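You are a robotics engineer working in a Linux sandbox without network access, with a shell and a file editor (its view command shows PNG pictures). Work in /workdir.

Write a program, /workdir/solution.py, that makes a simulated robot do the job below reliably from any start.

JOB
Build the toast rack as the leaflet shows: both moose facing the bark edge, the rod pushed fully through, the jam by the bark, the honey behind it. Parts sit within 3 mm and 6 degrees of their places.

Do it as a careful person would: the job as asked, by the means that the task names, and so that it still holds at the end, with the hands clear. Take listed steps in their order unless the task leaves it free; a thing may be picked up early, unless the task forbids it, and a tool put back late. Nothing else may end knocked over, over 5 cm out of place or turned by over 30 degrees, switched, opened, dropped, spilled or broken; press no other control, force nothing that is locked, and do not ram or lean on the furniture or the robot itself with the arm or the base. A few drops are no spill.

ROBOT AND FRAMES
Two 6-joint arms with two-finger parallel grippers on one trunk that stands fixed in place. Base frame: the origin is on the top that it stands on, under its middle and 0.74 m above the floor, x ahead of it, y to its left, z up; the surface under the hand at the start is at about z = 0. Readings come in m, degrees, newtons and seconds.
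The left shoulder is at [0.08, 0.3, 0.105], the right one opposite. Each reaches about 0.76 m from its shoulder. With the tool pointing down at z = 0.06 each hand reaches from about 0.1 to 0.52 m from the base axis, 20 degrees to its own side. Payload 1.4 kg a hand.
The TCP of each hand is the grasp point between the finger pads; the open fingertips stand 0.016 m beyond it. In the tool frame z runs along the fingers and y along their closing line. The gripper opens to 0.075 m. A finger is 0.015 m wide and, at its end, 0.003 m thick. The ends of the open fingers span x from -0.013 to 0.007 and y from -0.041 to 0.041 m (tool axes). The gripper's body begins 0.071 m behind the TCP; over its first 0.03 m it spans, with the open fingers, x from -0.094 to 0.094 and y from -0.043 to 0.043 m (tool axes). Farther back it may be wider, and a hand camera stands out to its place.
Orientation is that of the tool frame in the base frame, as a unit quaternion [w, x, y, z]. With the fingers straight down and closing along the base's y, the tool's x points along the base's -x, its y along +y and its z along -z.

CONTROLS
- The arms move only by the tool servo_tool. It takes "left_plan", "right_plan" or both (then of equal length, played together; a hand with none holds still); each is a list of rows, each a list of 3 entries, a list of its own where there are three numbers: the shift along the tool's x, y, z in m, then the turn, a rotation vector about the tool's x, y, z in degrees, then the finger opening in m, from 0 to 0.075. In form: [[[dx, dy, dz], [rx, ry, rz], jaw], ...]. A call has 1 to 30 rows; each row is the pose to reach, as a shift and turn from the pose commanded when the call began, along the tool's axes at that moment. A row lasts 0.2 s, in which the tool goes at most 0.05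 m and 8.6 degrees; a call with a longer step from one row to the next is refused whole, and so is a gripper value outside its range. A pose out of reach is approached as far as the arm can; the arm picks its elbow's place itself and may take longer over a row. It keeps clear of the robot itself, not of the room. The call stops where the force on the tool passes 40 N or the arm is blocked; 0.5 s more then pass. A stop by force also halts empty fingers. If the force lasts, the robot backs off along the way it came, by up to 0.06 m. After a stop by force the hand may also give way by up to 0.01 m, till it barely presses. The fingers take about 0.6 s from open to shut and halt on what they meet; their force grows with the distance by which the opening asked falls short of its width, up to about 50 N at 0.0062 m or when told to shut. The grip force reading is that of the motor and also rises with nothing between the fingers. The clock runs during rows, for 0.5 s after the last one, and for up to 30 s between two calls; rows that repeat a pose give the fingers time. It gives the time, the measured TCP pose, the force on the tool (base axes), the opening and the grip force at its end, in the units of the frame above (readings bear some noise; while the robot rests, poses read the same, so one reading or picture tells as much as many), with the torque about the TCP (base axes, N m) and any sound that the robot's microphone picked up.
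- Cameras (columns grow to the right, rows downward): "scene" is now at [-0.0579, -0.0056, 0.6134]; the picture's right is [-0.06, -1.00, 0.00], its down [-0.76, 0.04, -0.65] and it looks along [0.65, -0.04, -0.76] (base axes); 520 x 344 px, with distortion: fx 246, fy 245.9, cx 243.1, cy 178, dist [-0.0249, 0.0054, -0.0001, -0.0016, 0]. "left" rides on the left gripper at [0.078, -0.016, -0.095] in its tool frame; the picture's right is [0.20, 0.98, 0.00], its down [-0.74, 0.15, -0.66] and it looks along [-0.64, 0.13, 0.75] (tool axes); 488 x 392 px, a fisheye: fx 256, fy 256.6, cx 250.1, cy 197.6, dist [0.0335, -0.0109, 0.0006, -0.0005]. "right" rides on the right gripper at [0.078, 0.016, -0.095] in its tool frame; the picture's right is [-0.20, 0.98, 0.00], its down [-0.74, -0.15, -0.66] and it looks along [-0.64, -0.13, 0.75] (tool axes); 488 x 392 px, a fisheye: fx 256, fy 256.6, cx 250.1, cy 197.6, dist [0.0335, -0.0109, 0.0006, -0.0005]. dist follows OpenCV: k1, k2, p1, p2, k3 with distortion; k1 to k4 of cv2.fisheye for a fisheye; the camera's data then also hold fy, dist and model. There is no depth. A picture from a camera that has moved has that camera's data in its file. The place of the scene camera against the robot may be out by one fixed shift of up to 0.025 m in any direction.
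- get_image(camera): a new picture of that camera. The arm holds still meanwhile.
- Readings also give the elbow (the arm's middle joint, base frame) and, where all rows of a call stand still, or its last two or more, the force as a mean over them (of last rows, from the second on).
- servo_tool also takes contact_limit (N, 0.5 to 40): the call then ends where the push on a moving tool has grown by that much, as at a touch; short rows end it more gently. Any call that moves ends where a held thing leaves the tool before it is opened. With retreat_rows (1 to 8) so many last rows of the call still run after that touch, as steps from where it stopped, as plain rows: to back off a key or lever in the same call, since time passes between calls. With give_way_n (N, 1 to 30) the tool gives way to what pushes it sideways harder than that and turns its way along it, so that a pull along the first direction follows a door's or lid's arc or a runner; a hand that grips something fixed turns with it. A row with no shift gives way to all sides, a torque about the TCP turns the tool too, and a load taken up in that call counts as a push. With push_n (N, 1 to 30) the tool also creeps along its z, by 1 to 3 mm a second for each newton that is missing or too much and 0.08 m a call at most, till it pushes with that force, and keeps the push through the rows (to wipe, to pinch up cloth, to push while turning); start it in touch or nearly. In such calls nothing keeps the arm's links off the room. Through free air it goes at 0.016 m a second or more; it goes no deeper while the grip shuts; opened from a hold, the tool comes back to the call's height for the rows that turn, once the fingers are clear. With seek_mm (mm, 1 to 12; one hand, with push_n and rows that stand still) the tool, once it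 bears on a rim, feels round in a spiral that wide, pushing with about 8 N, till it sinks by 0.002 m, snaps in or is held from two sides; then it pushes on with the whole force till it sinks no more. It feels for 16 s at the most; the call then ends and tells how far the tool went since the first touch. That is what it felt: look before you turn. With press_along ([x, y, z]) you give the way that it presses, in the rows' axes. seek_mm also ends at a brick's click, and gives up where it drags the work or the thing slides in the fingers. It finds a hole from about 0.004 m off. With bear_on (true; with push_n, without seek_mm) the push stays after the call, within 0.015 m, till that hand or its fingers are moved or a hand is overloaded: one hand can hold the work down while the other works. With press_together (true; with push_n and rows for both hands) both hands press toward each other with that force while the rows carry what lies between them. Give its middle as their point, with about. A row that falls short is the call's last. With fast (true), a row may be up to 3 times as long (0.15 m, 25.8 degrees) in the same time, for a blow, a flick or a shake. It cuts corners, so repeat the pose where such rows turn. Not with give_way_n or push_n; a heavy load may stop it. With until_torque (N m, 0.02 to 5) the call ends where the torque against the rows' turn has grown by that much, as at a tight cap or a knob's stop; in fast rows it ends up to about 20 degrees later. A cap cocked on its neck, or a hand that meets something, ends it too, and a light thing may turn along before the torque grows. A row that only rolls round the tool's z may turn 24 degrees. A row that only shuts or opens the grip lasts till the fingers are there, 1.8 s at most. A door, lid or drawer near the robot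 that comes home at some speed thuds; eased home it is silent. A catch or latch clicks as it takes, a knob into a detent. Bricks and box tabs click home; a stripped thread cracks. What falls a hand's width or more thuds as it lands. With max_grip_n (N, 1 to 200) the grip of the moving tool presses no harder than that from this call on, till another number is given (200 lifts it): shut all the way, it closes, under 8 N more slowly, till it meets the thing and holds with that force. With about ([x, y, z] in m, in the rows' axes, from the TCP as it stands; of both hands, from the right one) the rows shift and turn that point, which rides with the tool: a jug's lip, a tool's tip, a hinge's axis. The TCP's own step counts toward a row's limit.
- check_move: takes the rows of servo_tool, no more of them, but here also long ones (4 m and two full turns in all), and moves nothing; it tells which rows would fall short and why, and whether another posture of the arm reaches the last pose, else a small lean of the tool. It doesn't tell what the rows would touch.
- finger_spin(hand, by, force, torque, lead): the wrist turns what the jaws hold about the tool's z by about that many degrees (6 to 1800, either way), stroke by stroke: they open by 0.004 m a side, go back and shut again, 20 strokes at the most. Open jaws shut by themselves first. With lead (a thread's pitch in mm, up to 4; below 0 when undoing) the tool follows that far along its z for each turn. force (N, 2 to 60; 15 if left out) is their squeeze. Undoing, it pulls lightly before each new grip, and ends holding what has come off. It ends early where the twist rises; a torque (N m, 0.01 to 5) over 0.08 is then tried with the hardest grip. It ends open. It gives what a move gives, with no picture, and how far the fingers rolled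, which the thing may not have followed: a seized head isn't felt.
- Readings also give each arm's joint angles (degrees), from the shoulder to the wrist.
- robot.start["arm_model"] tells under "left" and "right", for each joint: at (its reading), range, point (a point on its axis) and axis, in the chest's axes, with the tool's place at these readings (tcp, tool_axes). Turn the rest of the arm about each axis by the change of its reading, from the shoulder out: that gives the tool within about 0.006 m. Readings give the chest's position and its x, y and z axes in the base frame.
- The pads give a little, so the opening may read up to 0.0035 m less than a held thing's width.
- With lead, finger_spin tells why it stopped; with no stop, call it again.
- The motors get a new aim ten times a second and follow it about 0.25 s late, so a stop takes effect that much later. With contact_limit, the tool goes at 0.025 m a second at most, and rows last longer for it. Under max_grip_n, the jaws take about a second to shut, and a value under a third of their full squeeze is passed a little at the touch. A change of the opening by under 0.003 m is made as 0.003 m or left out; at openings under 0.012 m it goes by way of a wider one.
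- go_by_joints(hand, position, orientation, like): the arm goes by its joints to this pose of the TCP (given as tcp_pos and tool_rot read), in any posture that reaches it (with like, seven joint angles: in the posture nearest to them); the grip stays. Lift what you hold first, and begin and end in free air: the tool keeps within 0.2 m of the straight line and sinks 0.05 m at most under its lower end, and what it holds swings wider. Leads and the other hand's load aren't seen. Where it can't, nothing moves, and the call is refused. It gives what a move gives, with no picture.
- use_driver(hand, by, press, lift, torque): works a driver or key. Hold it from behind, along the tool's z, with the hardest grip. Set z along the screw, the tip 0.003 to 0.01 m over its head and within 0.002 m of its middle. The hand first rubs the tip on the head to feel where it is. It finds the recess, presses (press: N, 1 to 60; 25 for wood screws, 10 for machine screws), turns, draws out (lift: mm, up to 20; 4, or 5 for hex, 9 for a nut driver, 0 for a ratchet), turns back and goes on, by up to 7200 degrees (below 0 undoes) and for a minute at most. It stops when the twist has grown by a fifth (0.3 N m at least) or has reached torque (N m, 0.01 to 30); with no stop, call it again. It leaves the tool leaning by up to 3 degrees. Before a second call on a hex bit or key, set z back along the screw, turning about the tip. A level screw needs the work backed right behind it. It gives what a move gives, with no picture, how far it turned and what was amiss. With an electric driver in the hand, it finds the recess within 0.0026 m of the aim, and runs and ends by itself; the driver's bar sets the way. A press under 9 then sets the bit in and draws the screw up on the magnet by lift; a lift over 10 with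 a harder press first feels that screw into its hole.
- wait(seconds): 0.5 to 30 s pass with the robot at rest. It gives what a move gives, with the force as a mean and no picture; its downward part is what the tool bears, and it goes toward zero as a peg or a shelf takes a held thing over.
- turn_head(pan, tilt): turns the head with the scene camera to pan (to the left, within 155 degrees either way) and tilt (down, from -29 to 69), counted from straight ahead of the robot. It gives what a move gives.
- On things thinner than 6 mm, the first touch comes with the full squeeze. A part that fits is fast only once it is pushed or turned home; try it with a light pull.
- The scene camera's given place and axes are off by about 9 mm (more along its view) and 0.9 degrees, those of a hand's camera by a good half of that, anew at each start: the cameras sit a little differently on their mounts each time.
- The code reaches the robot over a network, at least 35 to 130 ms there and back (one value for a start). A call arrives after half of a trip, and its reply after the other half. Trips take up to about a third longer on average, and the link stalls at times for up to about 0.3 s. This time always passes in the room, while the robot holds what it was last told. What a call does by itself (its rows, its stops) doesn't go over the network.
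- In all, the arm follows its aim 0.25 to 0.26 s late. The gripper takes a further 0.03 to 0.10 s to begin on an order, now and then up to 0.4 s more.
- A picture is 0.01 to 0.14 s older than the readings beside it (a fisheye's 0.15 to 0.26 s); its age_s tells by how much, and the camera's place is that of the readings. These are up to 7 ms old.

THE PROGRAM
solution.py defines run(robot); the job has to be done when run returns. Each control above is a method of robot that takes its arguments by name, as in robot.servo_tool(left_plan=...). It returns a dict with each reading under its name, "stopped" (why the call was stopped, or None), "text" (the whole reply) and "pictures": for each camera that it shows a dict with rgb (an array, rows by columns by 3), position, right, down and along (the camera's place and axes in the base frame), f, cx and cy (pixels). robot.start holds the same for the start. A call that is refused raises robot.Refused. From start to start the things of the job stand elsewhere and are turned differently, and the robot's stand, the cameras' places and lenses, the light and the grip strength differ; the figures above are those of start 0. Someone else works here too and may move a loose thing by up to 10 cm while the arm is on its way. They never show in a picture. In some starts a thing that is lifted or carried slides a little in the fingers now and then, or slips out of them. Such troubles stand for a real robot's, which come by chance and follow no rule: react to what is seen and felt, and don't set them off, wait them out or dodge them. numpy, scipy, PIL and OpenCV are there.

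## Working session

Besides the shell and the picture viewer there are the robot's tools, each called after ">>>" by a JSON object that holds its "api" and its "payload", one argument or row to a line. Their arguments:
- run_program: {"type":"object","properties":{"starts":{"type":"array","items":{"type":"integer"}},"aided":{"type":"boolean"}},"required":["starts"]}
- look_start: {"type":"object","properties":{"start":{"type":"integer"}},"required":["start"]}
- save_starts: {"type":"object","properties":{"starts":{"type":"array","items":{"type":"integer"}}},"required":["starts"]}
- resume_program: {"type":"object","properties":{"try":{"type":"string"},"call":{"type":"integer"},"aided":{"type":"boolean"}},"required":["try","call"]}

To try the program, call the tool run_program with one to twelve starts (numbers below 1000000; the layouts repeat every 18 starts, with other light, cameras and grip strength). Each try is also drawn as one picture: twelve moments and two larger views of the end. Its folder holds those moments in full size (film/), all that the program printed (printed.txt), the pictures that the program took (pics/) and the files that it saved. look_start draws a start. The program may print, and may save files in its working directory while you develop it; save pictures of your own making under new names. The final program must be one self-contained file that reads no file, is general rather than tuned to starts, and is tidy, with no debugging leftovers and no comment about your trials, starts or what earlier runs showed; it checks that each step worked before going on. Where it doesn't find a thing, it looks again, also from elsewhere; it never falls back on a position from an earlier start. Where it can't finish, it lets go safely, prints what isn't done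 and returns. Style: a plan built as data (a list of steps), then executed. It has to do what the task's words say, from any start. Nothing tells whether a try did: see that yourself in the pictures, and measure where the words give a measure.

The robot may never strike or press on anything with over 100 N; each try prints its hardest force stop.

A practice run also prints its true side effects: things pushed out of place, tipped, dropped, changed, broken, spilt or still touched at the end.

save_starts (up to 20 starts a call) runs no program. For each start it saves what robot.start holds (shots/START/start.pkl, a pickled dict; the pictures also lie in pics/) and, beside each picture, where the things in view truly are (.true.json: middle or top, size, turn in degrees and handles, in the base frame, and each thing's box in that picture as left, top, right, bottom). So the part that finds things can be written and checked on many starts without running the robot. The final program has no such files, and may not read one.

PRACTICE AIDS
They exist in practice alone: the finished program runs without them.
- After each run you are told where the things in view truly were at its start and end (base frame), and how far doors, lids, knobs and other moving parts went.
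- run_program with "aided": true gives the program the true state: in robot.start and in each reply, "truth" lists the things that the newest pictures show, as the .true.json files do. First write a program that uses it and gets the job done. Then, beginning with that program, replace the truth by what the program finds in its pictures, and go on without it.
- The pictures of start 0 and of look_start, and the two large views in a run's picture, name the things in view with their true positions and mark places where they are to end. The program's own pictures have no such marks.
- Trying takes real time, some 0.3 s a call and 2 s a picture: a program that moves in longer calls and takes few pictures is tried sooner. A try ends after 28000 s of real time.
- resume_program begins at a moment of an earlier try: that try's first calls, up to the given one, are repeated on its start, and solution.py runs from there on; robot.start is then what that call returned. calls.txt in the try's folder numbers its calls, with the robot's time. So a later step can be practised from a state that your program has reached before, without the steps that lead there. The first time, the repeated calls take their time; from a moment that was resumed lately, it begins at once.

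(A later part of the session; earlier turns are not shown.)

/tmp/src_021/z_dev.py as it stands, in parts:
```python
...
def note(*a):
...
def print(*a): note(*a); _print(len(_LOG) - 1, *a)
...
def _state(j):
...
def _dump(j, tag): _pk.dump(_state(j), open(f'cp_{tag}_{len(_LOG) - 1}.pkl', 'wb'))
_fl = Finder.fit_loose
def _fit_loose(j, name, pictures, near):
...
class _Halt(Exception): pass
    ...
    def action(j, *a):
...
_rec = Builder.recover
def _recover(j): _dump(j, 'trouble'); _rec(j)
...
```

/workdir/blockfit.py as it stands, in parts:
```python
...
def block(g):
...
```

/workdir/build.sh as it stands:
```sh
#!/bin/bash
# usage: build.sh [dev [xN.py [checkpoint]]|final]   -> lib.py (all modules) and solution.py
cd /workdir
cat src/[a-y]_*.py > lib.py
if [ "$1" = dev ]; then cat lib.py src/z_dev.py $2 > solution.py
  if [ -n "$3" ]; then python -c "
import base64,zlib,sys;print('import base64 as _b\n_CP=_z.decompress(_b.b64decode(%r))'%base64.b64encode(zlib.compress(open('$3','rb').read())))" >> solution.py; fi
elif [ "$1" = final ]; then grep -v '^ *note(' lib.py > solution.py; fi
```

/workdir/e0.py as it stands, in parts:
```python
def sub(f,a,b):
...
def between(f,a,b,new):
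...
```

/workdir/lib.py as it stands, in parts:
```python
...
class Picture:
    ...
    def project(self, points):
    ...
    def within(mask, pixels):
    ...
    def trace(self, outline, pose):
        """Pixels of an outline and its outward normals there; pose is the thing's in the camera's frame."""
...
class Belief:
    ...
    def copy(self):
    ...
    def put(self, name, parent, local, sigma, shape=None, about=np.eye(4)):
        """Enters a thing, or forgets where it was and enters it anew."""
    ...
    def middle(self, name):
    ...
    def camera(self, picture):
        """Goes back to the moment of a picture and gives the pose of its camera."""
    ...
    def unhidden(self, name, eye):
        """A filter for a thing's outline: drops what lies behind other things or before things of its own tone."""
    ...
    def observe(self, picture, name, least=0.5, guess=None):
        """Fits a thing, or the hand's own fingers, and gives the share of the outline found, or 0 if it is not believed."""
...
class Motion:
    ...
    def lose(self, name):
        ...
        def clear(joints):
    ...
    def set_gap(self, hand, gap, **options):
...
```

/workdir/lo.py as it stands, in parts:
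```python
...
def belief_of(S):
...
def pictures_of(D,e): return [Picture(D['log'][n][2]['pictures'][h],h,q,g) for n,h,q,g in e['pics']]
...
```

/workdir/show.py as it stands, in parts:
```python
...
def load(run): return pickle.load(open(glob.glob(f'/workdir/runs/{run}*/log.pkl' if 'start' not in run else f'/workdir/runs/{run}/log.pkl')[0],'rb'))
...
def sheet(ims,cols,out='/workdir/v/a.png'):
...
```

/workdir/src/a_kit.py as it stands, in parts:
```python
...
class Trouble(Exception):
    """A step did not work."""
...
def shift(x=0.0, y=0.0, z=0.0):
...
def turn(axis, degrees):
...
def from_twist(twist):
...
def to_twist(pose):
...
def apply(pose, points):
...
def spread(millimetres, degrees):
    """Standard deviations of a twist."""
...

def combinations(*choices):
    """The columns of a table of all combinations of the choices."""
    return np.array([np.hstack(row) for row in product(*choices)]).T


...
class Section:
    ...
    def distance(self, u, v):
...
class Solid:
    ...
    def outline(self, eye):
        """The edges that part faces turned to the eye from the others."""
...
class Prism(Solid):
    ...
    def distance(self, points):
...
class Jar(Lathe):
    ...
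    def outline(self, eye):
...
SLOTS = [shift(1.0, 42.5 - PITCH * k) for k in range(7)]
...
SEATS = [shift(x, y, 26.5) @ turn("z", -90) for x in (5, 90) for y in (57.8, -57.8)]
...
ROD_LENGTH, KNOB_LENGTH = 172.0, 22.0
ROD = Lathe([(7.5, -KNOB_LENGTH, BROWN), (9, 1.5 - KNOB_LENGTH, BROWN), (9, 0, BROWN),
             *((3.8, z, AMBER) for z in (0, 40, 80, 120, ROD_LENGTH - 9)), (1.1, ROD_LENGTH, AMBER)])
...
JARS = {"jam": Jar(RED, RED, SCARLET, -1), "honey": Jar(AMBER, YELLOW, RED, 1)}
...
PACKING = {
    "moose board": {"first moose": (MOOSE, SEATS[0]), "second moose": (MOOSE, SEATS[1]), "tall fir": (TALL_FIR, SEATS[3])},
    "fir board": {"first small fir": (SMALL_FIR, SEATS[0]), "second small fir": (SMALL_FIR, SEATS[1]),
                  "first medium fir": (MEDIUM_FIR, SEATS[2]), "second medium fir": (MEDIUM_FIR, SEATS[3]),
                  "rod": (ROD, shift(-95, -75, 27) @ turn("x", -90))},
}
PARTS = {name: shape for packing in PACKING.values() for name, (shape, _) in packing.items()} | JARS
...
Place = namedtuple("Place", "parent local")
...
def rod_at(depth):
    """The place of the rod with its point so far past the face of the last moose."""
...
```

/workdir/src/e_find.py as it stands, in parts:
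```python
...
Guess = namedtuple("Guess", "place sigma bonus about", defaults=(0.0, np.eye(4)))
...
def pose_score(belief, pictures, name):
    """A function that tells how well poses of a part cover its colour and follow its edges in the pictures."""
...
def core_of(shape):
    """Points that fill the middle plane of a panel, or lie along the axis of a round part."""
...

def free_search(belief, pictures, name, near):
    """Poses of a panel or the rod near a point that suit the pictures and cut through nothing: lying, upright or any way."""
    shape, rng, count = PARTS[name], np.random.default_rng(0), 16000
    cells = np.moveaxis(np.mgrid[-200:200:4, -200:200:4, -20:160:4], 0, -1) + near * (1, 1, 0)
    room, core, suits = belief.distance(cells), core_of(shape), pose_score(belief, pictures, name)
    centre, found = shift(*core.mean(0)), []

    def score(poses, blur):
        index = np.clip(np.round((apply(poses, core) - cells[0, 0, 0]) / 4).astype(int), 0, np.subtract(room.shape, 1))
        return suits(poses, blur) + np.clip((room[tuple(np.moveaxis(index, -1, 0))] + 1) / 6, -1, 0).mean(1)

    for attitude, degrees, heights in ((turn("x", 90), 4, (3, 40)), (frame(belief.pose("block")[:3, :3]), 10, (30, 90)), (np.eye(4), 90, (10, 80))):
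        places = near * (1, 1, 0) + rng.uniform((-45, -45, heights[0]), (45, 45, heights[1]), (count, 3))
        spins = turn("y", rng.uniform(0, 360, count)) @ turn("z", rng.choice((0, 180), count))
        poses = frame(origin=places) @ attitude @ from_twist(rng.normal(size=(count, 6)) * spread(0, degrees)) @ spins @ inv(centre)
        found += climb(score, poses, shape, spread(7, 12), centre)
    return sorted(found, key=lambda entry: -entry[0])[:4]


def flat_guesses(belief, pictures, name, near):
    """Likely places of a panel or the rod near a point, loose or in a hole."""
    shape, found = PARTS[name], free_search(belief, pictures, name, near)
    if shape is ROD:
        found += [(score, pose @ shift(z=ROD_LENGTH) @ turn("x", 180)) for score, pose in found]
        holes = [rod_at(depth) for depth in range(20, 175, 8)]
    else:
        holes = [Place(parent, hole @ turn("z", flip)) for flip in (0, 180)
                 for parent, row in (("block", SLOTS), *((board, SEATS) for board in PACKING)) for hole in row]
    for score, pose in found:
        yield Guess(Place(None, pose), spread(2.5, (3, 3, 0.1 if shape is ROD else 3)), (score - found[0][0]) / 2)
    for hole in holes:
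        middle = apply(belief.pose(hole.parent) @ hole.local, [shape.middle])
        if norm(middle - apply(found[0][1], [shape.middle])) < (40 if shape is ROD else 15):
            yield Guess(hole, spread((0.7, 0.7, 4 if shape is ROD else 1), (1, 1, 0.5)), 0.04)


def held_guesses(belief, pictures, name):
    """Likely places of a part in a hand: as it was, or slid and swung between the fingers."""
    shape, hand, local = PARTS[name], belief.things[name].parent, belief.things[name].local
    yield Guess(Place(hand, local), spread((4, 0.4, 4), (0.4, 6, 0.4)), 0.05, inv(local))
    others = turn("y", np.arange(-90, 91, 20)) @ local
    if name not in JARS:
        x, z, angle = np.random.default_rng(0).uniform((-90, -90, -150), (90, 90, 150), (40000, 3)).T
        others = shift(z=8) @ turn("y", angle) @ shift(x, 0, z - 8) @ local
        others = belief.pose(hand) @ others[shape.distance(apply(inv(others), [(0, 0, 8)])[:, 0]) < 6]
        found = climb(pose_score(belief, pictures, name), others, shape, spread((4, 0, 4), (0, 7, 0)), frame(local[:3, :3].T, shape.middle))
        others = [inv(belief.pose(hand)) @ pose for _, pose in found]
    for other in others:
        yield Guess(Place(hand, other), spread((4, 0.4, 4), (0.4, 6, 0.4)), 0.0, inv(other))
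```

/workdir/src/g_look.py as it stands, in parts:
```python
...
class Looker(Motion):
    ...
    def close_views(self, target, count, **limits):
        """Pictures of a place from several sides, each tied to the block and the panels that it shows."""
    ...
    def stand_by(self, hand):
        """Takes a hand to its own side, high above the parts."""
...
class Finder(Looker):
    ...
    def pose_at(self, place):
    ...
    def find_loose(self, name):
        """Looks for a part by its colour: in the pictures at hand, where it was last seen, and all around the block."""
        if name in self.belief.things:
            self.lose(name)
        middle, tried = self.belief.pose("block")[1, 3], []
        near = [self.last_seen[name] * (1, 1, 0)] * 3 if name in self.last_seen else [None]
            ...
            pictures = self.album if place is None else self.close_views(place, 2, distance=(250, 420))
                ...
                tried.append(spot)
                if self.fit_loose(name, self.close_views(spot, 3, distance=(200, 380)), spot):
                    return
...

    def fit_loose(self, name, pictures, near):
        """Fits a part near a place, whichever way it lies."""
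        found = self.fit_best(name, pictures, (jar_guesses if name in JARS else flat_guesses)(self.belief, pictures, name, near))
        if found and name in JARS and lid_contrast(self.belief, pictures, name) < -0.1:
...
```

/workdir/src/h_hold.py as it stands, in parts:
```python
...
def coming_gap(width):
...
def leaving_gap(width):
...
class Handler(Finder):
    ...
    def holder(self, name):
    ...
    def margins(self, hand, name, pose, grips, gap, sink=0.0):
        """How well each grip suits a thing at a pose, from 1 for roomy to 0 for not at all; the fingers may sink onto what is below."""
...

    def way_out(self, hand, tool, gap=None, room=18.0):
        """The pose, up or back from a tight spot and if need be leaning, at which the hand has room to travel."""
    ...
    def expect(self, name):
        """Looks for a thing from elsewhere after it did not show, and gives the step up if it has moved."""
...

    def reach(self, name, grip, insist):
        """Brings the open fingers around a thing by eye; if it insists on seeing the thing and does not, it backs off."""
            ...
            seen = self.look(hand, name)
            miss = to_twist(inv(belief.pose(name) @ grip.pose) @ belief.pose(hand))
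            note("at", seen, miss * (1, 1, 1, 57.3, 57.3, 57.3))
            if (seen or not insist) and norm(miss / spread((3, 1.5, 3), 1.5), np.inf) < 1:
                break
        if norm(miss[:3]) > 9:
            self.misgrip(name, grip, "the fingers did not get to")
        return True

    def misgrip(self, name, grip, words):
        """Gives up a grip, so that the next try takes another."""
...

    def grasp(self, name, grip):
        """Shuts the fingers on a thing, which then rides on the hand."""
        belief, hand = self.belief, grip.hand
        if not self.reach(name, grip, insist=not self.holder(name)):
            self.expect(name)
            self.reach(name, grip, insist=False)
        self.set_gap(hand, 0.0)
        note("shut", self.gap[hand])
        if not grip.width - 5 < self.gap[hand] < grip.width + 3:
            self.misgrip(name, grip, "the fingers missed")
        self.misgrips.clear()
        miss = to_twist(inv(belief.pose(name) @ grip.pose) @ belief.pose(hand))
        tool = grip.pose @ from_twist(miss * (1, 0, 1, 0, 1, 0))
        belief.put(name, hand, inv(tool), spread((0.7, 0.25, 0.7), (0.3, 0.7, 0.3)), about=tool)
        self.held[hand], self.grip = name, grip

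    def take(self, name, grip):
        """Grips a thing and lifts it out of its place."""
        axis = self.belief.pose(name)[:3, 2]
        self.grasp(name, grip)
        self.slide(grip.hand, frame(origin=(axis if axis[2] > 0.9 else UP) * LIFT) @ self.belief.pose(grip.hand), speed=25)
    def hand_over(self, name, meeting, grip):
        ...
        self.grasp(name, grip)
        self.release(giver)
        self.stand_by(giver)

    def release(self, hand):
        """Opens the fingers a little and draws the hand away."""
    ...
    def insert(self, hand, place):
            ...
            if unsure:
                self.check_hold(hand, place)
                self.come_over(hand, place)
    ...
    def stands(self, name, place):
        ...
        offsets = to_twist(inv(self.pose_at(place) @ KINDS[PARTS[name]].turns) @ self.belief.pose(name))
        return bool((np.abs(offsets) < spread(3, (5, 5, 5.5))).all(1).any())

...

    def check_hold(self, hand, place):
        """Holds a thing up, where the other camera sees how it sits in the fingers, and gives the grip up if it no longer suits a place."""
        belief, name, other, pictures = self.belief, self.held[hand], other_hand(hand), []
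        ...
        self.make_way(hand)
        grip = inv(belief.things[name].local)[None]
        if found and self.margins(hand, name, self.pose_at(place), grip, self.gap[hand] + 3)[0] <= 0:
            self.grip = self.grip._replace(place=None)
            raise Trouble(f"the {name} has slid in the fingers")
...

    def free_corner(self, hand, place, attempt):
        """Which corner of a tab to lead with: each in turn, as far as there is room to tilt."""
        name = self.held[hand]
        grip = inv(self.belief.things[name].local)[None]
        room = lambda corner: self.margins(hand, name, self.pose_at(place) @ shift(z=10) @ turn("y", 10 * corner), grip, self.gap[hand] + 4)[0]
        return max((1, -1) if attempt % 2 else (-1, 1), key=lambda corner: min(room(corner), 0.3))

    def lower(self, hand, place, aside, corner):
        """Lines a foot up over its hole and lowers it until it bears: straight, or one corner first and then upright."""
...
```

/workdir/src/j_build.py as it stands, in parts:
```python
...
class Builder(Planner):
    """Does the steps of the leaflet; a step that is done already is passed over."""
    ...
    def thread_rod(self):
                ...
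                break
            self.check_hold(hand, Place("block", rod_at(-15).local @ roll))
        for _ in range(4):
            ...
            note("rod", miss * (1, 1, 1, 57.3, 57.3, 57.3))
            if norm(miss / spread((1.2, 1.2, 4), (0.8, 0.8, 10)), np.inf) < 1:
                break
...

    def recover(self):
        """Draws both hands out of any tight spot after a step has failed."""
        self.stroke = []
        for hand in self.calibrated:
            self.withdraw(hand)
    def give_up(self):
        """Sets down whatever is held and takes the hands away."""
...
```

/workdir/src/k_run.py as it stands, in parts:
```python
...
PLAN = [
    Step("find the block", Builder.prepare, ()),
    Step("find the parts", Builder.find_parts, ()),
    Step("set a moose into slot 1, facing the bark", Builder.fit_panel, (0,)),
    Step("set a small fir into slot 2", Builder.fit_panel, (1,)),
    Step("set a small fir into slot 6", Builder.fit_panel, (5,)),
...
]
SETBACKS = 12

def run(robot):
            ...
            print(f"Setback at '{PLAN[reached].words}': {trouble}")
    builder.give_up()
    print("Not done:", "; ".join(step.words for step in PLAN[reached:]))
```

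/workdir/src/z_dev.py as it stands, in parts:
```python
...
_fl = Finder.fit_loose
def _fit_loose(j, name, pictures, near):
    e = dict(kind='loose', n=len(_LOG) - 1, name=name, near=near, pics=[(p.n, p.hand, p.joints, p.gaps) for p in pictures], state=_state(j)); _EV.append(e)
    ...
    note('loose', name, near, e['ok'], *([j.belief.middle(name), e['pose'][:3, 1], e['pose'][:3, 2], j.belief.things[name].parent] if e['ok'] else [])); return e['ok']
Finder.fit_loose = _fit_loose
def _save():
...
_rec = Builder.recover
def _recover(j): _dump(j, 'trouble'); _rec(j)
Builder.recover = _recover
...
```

```bash
cd /workdir; cat e0.py; cat > e4.py <<'E'
from e0 import *
H='h_hold.py'
between(H,'    def misgrip(self','    def take(self','''    def grasp(self, name, grip):
        """Shuts the fingers on a thing, which then rides on the hand; a grip that fails is avoided at the next try."""
        belief, hand = self.belief, grip.hand
        self.misgrips.append(belief.pose(name) @ grip.pose)
        if not self.reach(name, grip, insist=not self.holder(name)):
            self.expect(name)
            self.reach(name, grip, insist=False)
        if norm(self.off_grip(name, grip)[:3]) < 9:
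            self.set_gap(hand, 0.0)
        note("shut", self.gap[hand])
        if not grip.width - 5 < self.gap[hand] < grip.width + 3:
            self.set_gap(hand, coming_gap(grip.width))
            self.missing |= {name} - set(self.held.values())
            raise Trouble(f"the fingers missed the {name}")
        self.misgrips.clear()
        tool = grip.pose @ from_twist(self.off_grip(name, grip) * (1, 0, 1, 0, 1, 0))
        belief.put(name, hand, inv(tool), spread((0.7, 0.25, 0.7), (0.3, 0.7, 0.3)), about=tool)
        self.held[hand], self.grip = name, grip

''')
sub(H,'''            miss = to_twist(inv(belief.pose(name) @ grip.pose) @ belief.pose(hand))
            note("at", seen, miss * (1, 1, 1, 57.3, 57.3, 57.3))
            if (seen or not insist) and norm(miss / spread((3, 1.5, 3), 1.5), np.inf) < 1:
                break
        if norm(miss[:3]) > 9:
            self.misgrip(name, grip, "the fingers did not get to")
        return True
''','''            note("at", seen, self.off_grip(name, grip) * (1, 1, 1, 57.3, 57.3, 57.3))
            if (seen or not insist) and within(self.off_grip(name, grip), (3, 1.5, 3), 1.5):
                break
        return True
''')
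sub(H,'''    def reach(self, name''','''    def off_grip(self, name, grip):
        """The twist from a grip on a thing to where its hand is."""
        return to_twist(inv(self.belief.pose(name) @ grip.pose) @ self.belief.pose(grip.hand))

    def reach(self, name''')
sub('a_kit.py','''def combinations(''','''def within(twists, millimetres, degrees):
    return (np.abs(twists) < spread(millimetres, degrees)).all(-1)


def combinations(''')
sub(H,'''bool((np.abs(offsets) < spread(3, (5, 5, 5.5))).all(1).any())''','''within(offsets, 3, (5, 5, 5.5)).any()''')
sub('j_build.py','''if norm(miss / spread((1.2, 1.2, 4), (0.8, 0.8, 10)), np.inf) < 1:''','''if within(miss, (1.2, 1.2, 4), (0.8, 0.8, 10)):''')
sub(H,'''        self.release(giver)
        self.stand_by(giver)
''','''        self.release(giver)
        self.stand_by(giver)
        self.check_hold(grip.hand)
''')
sub(H,'''    def check_hold(self, hand, place):
        """Holds a thing up, where the other camera sees how it sits in the fingers, and gives the grip up if it no longer suits a place."""''','''    def check_hold(self, hand):
        """Holds a thing up for the other camera to see how it sits in the fingers, and gives the grip up if it no longer serves."""''')
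sub(H,'''        grip = inv(belief.things[name].local)[None]
        if found and self.margins(hand, name, self.pose_at(place), grip, self.gap[hand] + 3)[0] <= 0:
''','''        if self.grip.place and not within(self.off_grip(name, self.grip), 4, 4) and not self.room_at(hand, self.pose_at(self.grip.place)):
''')
sub(H,'self.check_hold(hand, place)','self.check_hold(hand)')
sub('j_build.py','self.check_hold(hand, Place("block", rod_at(-15).local @ roll))','self.check_hold(hand)')
between(H,'    def free_corner(','    def lower(','''    def free_corner(self, hand, place, attempt):
        """Which corner of a tab to lead with: each in turn, as far as there is room to tilt, and else none."""
        room = lambda corner: self.room_at(hand, self.pose_at(place) @ shift(z=10) @ turn("y", 10 * corner))
        return next((corner for corner in ((1, -1) if attempt % 2 else (-1, 1)) if room(corner)), 0)

''')
sub(H,'''    def way_out(self''','''    def room_at(self, hand, pose):
        """Tells whether a hand has room to bring what it holds to a pose, and to let it go."""
        name = self.held[hand]
        return self.margins(hand, name, pose, inv(self.belief.things[name].local)[None], leaving_gap(self.grip.width))[0] > 0

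    def way_out(self''')
sub('j_build.py','''    def recover(self):
        """Draws both hands out of any tight spot after a step has failed."""
        self.stroke = []
''','''    def recover(self, trouble):
        """Draws both hands out of any tight spot after a step has failed, and gives up a grip that led nowhere."""
        self.stroke = []
        if self.grip and isinstance(trouble, NoWay):
            self.grip = self.grip._replace(place=None)
''')
between('k_run.py','SETBACKS = 12','    builder.give_up()','''SETBACKS = 18


def run(robot):
    """Works through the plan, and through it again after each setback."""
    builder, reached, setback = Builder(robot), 0, None
    for _ in range(SETBACKS):
        try:
            if setback:
                with suppress(NoWay):
                    builder.recover(setback)
            for number, step in enumerate(PLAN):
                reached = number if number > 1 or reached < 2 else reached
                step.action(builder, *step.arguments)
            print("The toast rack is built.")
            return
        except (Trouble, robot.Refused, LookupError, ValueError) as trouble:
            setback = trouble
            print(f"Setback at '{PLAN[reached].words}': {trouble}")
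''')
sub('z_dev.py',"def _recover(j): _dump(j, 'trouble'); _rec(j)","def _recover(j, t): _dump(j, 'trouble'); _rec(j, t)")
sub('g_look.py','''        """Looks for a part by its colour: in the pictures at hand, where it was last seen, and all around the block."""
        if name in self.belief.things:
            self.lose(name)
''','''        """Looks for a part by its shape where it was, then by its colour: in the pictures at hand, there, and all around the block."""
        if name in self.belief.things:
            self.lose(name)
            if self.fit_loose(name, self.last_seen[name]):
                return
''')
sub('g_look.py','if self.fit_loose(name, self.close_views(spot, 3, distance=(200, 380)), spot):','if self.fit_loose(name, spot):')
sub('g_look.py','''    def fit_loose(self, name, pictures, near):
        """Fits a part near a place, whichever way it lies."""
''','''    def fit_loose(self, name, near):
        """Looks closely at a place and fits a part near it, whichever way it lies."""
        pictures = self.close_views(near, 3, distance=(200, 380))
''')
between('z_dev.py','def _fit_loose(','Finder.fit_loose = ','''def _fit_loose(j, name, near):
    cv = j.close_views; pictures = cv(near, 3, distance=(200, 380)); j.close_views = lambda *a, **k: pictures
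    e = dict(kind='loose', n=len(_LOG) - 1, name=name, near=near, pics=[(p.n, p.hand, p.joints, p.gaps) for p in pictures]); del j.close_views; e['state'] = _state(j); _EV.append(e)
    j.close_views = lambda *a, **k: pictures
    try: e['ok'] = _fl(j, name, near)
    finally: del j.close_views
    e['pose'] = j.belief.pose(name) if e['ok'] else None
    note('loose', name, near, e['ok'], *([j.belief.middle(name), e['pose'][:3, 1], e['pose'][:3, 2], j.belief.things[name].parent] if e['ok'] else [])); return e['ok']
''')
between('e_find.py','def flat_guesses(','def held_guesses(','''def flat_guesses(belief, pictures, name, near):
    """Likely places of a panel or the rod near a point: loose, or in a hole, where a panel may lean."""
    shape, suits = PARTS[name], pose_score(belief, pictures, name)
    found = free_search(belief, suits, shape, near)
    if shape is ROD:
        found += [(score, pose @ shift(z=ROD_LENGTH) @ turn("x", 180)) for score, pose in found]
        holes = [rod_at(depth) for depth in range(20, 175, 8)]
    else:
        holes = [Place(parent, hole @ turn("z", flip) @ turn("x", lean)) for flip in (0, 180) for lean in (0, -4, 4, -8, 8)
                 for parent, row in (("block", SLOTS), *((board, SEATS) for board in PACKING)) for hole in row]
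    for score, pose in found:
        yield Guess(Place(None, pose), spread(2.5, (3, 3, 0.1 if shape is ROD else 3)), (score - found[0][0]) / 2)
    poses = np.array([belief.pose(hole.parent) @ hole.local for hole in holes])
    scores = suits(poses, 1.0) * (norm((apply(poses, [shape.middle])[:, 0] - near)[:, :2], axis=1) < 90)
    for k in np.argsort(-scores)[:4]:
        if scores[k] > max(0.7 * found[0][0], 0):
            yield Guess(holes[k], spread((0.7, 0.7, 4), (1, 1, 0.5)) if shape is ROD else spread((0.7, 0.7, 1), (2, 1, 0.5)), 0.04)


''')
sub('e_find.py','''def free_search(belief, pictures, name, near):
    """Poses of a panel or the rod near a point that suit the pictures and cut through nothing: lying, upright or any way."""
    shape, rng, count = PARTS[name], np.random.default_rng(0), 16000
''','''def free_search(belief, suits, shape, near):
    """Poses of a panel or the rod near a point that score well and cut through nothing: lying, upright or any way."""
    rng, count = np.random.default_rng(0), 16000
''')
sub('e_find.py','room, core, suits = belief.distance(cells), core_of(shape), pose_score(belief, pictures, name)','room, core = belief.distance(cells), core_of(shape)')
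E
python e4.py && ./build.sh && cat > t17.py <<'E'
from lo import *
D=load(sys.argv[1]); ids=[int(x) for x in sys.argv[2:]]; ims=[]
for e in D['ev']:
    if e['kind']=='loose' and e['n'] in ids:
        b=belief_of(e['state']); pics=pictures_of(D,e); name=e['name']; R=[]
        for place,sigma,bonus,about in (jar_guesses if name in JARS else flat_guesses)(b,pics,name,e['near']):
            t=b.copy(); t.put(name,*place,sigma,PARTS[name],about); g=t.pose(name); sh=[round(float(t.observe(p,name,.3)),2) for p in pics]
            print(e['n'],place.parent,round(bonus,2),sh,t.middle(name),t.pose(name)[:3,2].round(2).tolist()); R.append((np.mean(sh)+bonus,t))
        t=max(R,key=lambda r:r[0])[1]
        for p,(n,*_) in zip(pics,e['pics']):
            cam=t.camera(p); pose=inv(cam)@t.pose(name); o=t.unhidden(name,cam[:3,3])(p.outline(PARTS[name],pose),np.zeros(6)); im=(255*(p.rgb[...,::-1]/255)**.7).astype(np.uint8); m=p.project(apply(pose,[PARTS[name].middle]))[0]
            im=cv2.warpAffine(im,np.array([[2,0,200-2*m[0]],[0,2,200-2*m[1]]]),(400,400))
            if len(o.points):
                for x in p.trace(o,pose)[0]: cv2.circle(im,tuple(np.round((x-m)*2+200).astype(int).tolist()),1,(0,255,255),-1)
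            ims.append(np.ascontiguousarray(im[::-1,::-1]))
sheet(ims,3)
E
python t17.py 023_start55 95 125 110
```

```text
def sub(f,a,b):
    s=open('src/'+f).read(); assert s.count(a)==1,(f,a,s.count(a)); open('src/'+f,'w').write(s.replace(a,b))
def between(f,a,b,new):
    s=open('src/'+f).read(); i=s.index(a); k=s.index(b,i) if b else len(s); open('src/'+f,'w').write(s[:i]+new+s[k:])
95 None 0.0 [0.0, 0.33, 0.0] [291.6 508.1  33. ] [0.99, 0.07, -0.13]
95 None -0.0 [0.0, 0.45, 0.0] [294.  509.8  30.7] [0.98, 0.18, -0.08]
95 None -0.01 [0.33, 0.0, 0.0] [255.5 517.1  49.2] [-0.81, 0.5, -0.29]
95 None -0.01 [0.0, 0.0, 0.0] [268.  516.9  63. ] [-0.18, 0.94, 0.3]
95 moose board 0.04 [0.98, 0.98, 0.97] [263.1 503.1  64.9] [-0.15, -0.01, 0.99]
110 None 0.0 [0.35, 0.0, 0.0] [310.8 522.7  33.5] [0.99, -0.1, -0.14]
110 None -0.0 [0.0, 0.0, 0.0] [261.9 511.2  61.4] [-0.44, -0.7, -0.56]
110 None -0.01 [0.0, 0.0, 0.0] [260.9 511.   62.4] [-0.45, -0.73, -0.52]
110 None -0.01 [0.0, 0.0, 0.0] [261.4 509.3  63.4] [-0.45, -0.66, -0.6]
110 moose board 0.04 [0.99, 0.75, 0.95] [263.2 502.9  64.5] [-0.15, -0.01, 0.99]
125 None 0.0 [0.38, 0.0, 0.0] [311.9 522.3  32.3] [0.99, -0.1, -0.1]
125 None -0.02 [0.31, 0.0, 0.0] [306.7 516.1  42.1] [0.98, -0.02, -0.18]
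125 None -0.03 [0.0, 0.0, 0.0] [272.9 521.1  47.9] [0.36, -0.92, -0.15]
125 None -0.03 [0.0, 0.0, 0.0] [266.9 508.4  60.1] [0.55, -0.68, -0.49]
```

```bash
cd /workdir; (for n in 1 3 11 16; do timeout 500 python t8.py $n 2>&1 | tail -1 | cut -c1-160 & done; wait); ./build.sh dev x0.py; nproc
```

```text
11 cpu 16 rows 1284 l1.00 l1.00 r1.00 r1.00 r1.00 l1.00 l1.00* r0.80 r0.74 l0.80 l0.80
1 cpu 16 rows 1299 l1.00 l1.00 r1.00 r1.00 l1.00 l1.00 l1.00* r0.80 r0.56 l0.80 l0.80
16 cpu 17 rows 1200 l1.00 r1.00 r1.00 r1.00 r1.00 r1.00 l1.00 r0.95 l0.80 l0.35
3 cpu 18 rows 1230 l1.00 l1.00 r1.00 r1.00 r1.00 l1.00* l0.78 l1.00 r0.74 l0.80 l0.80
2
```

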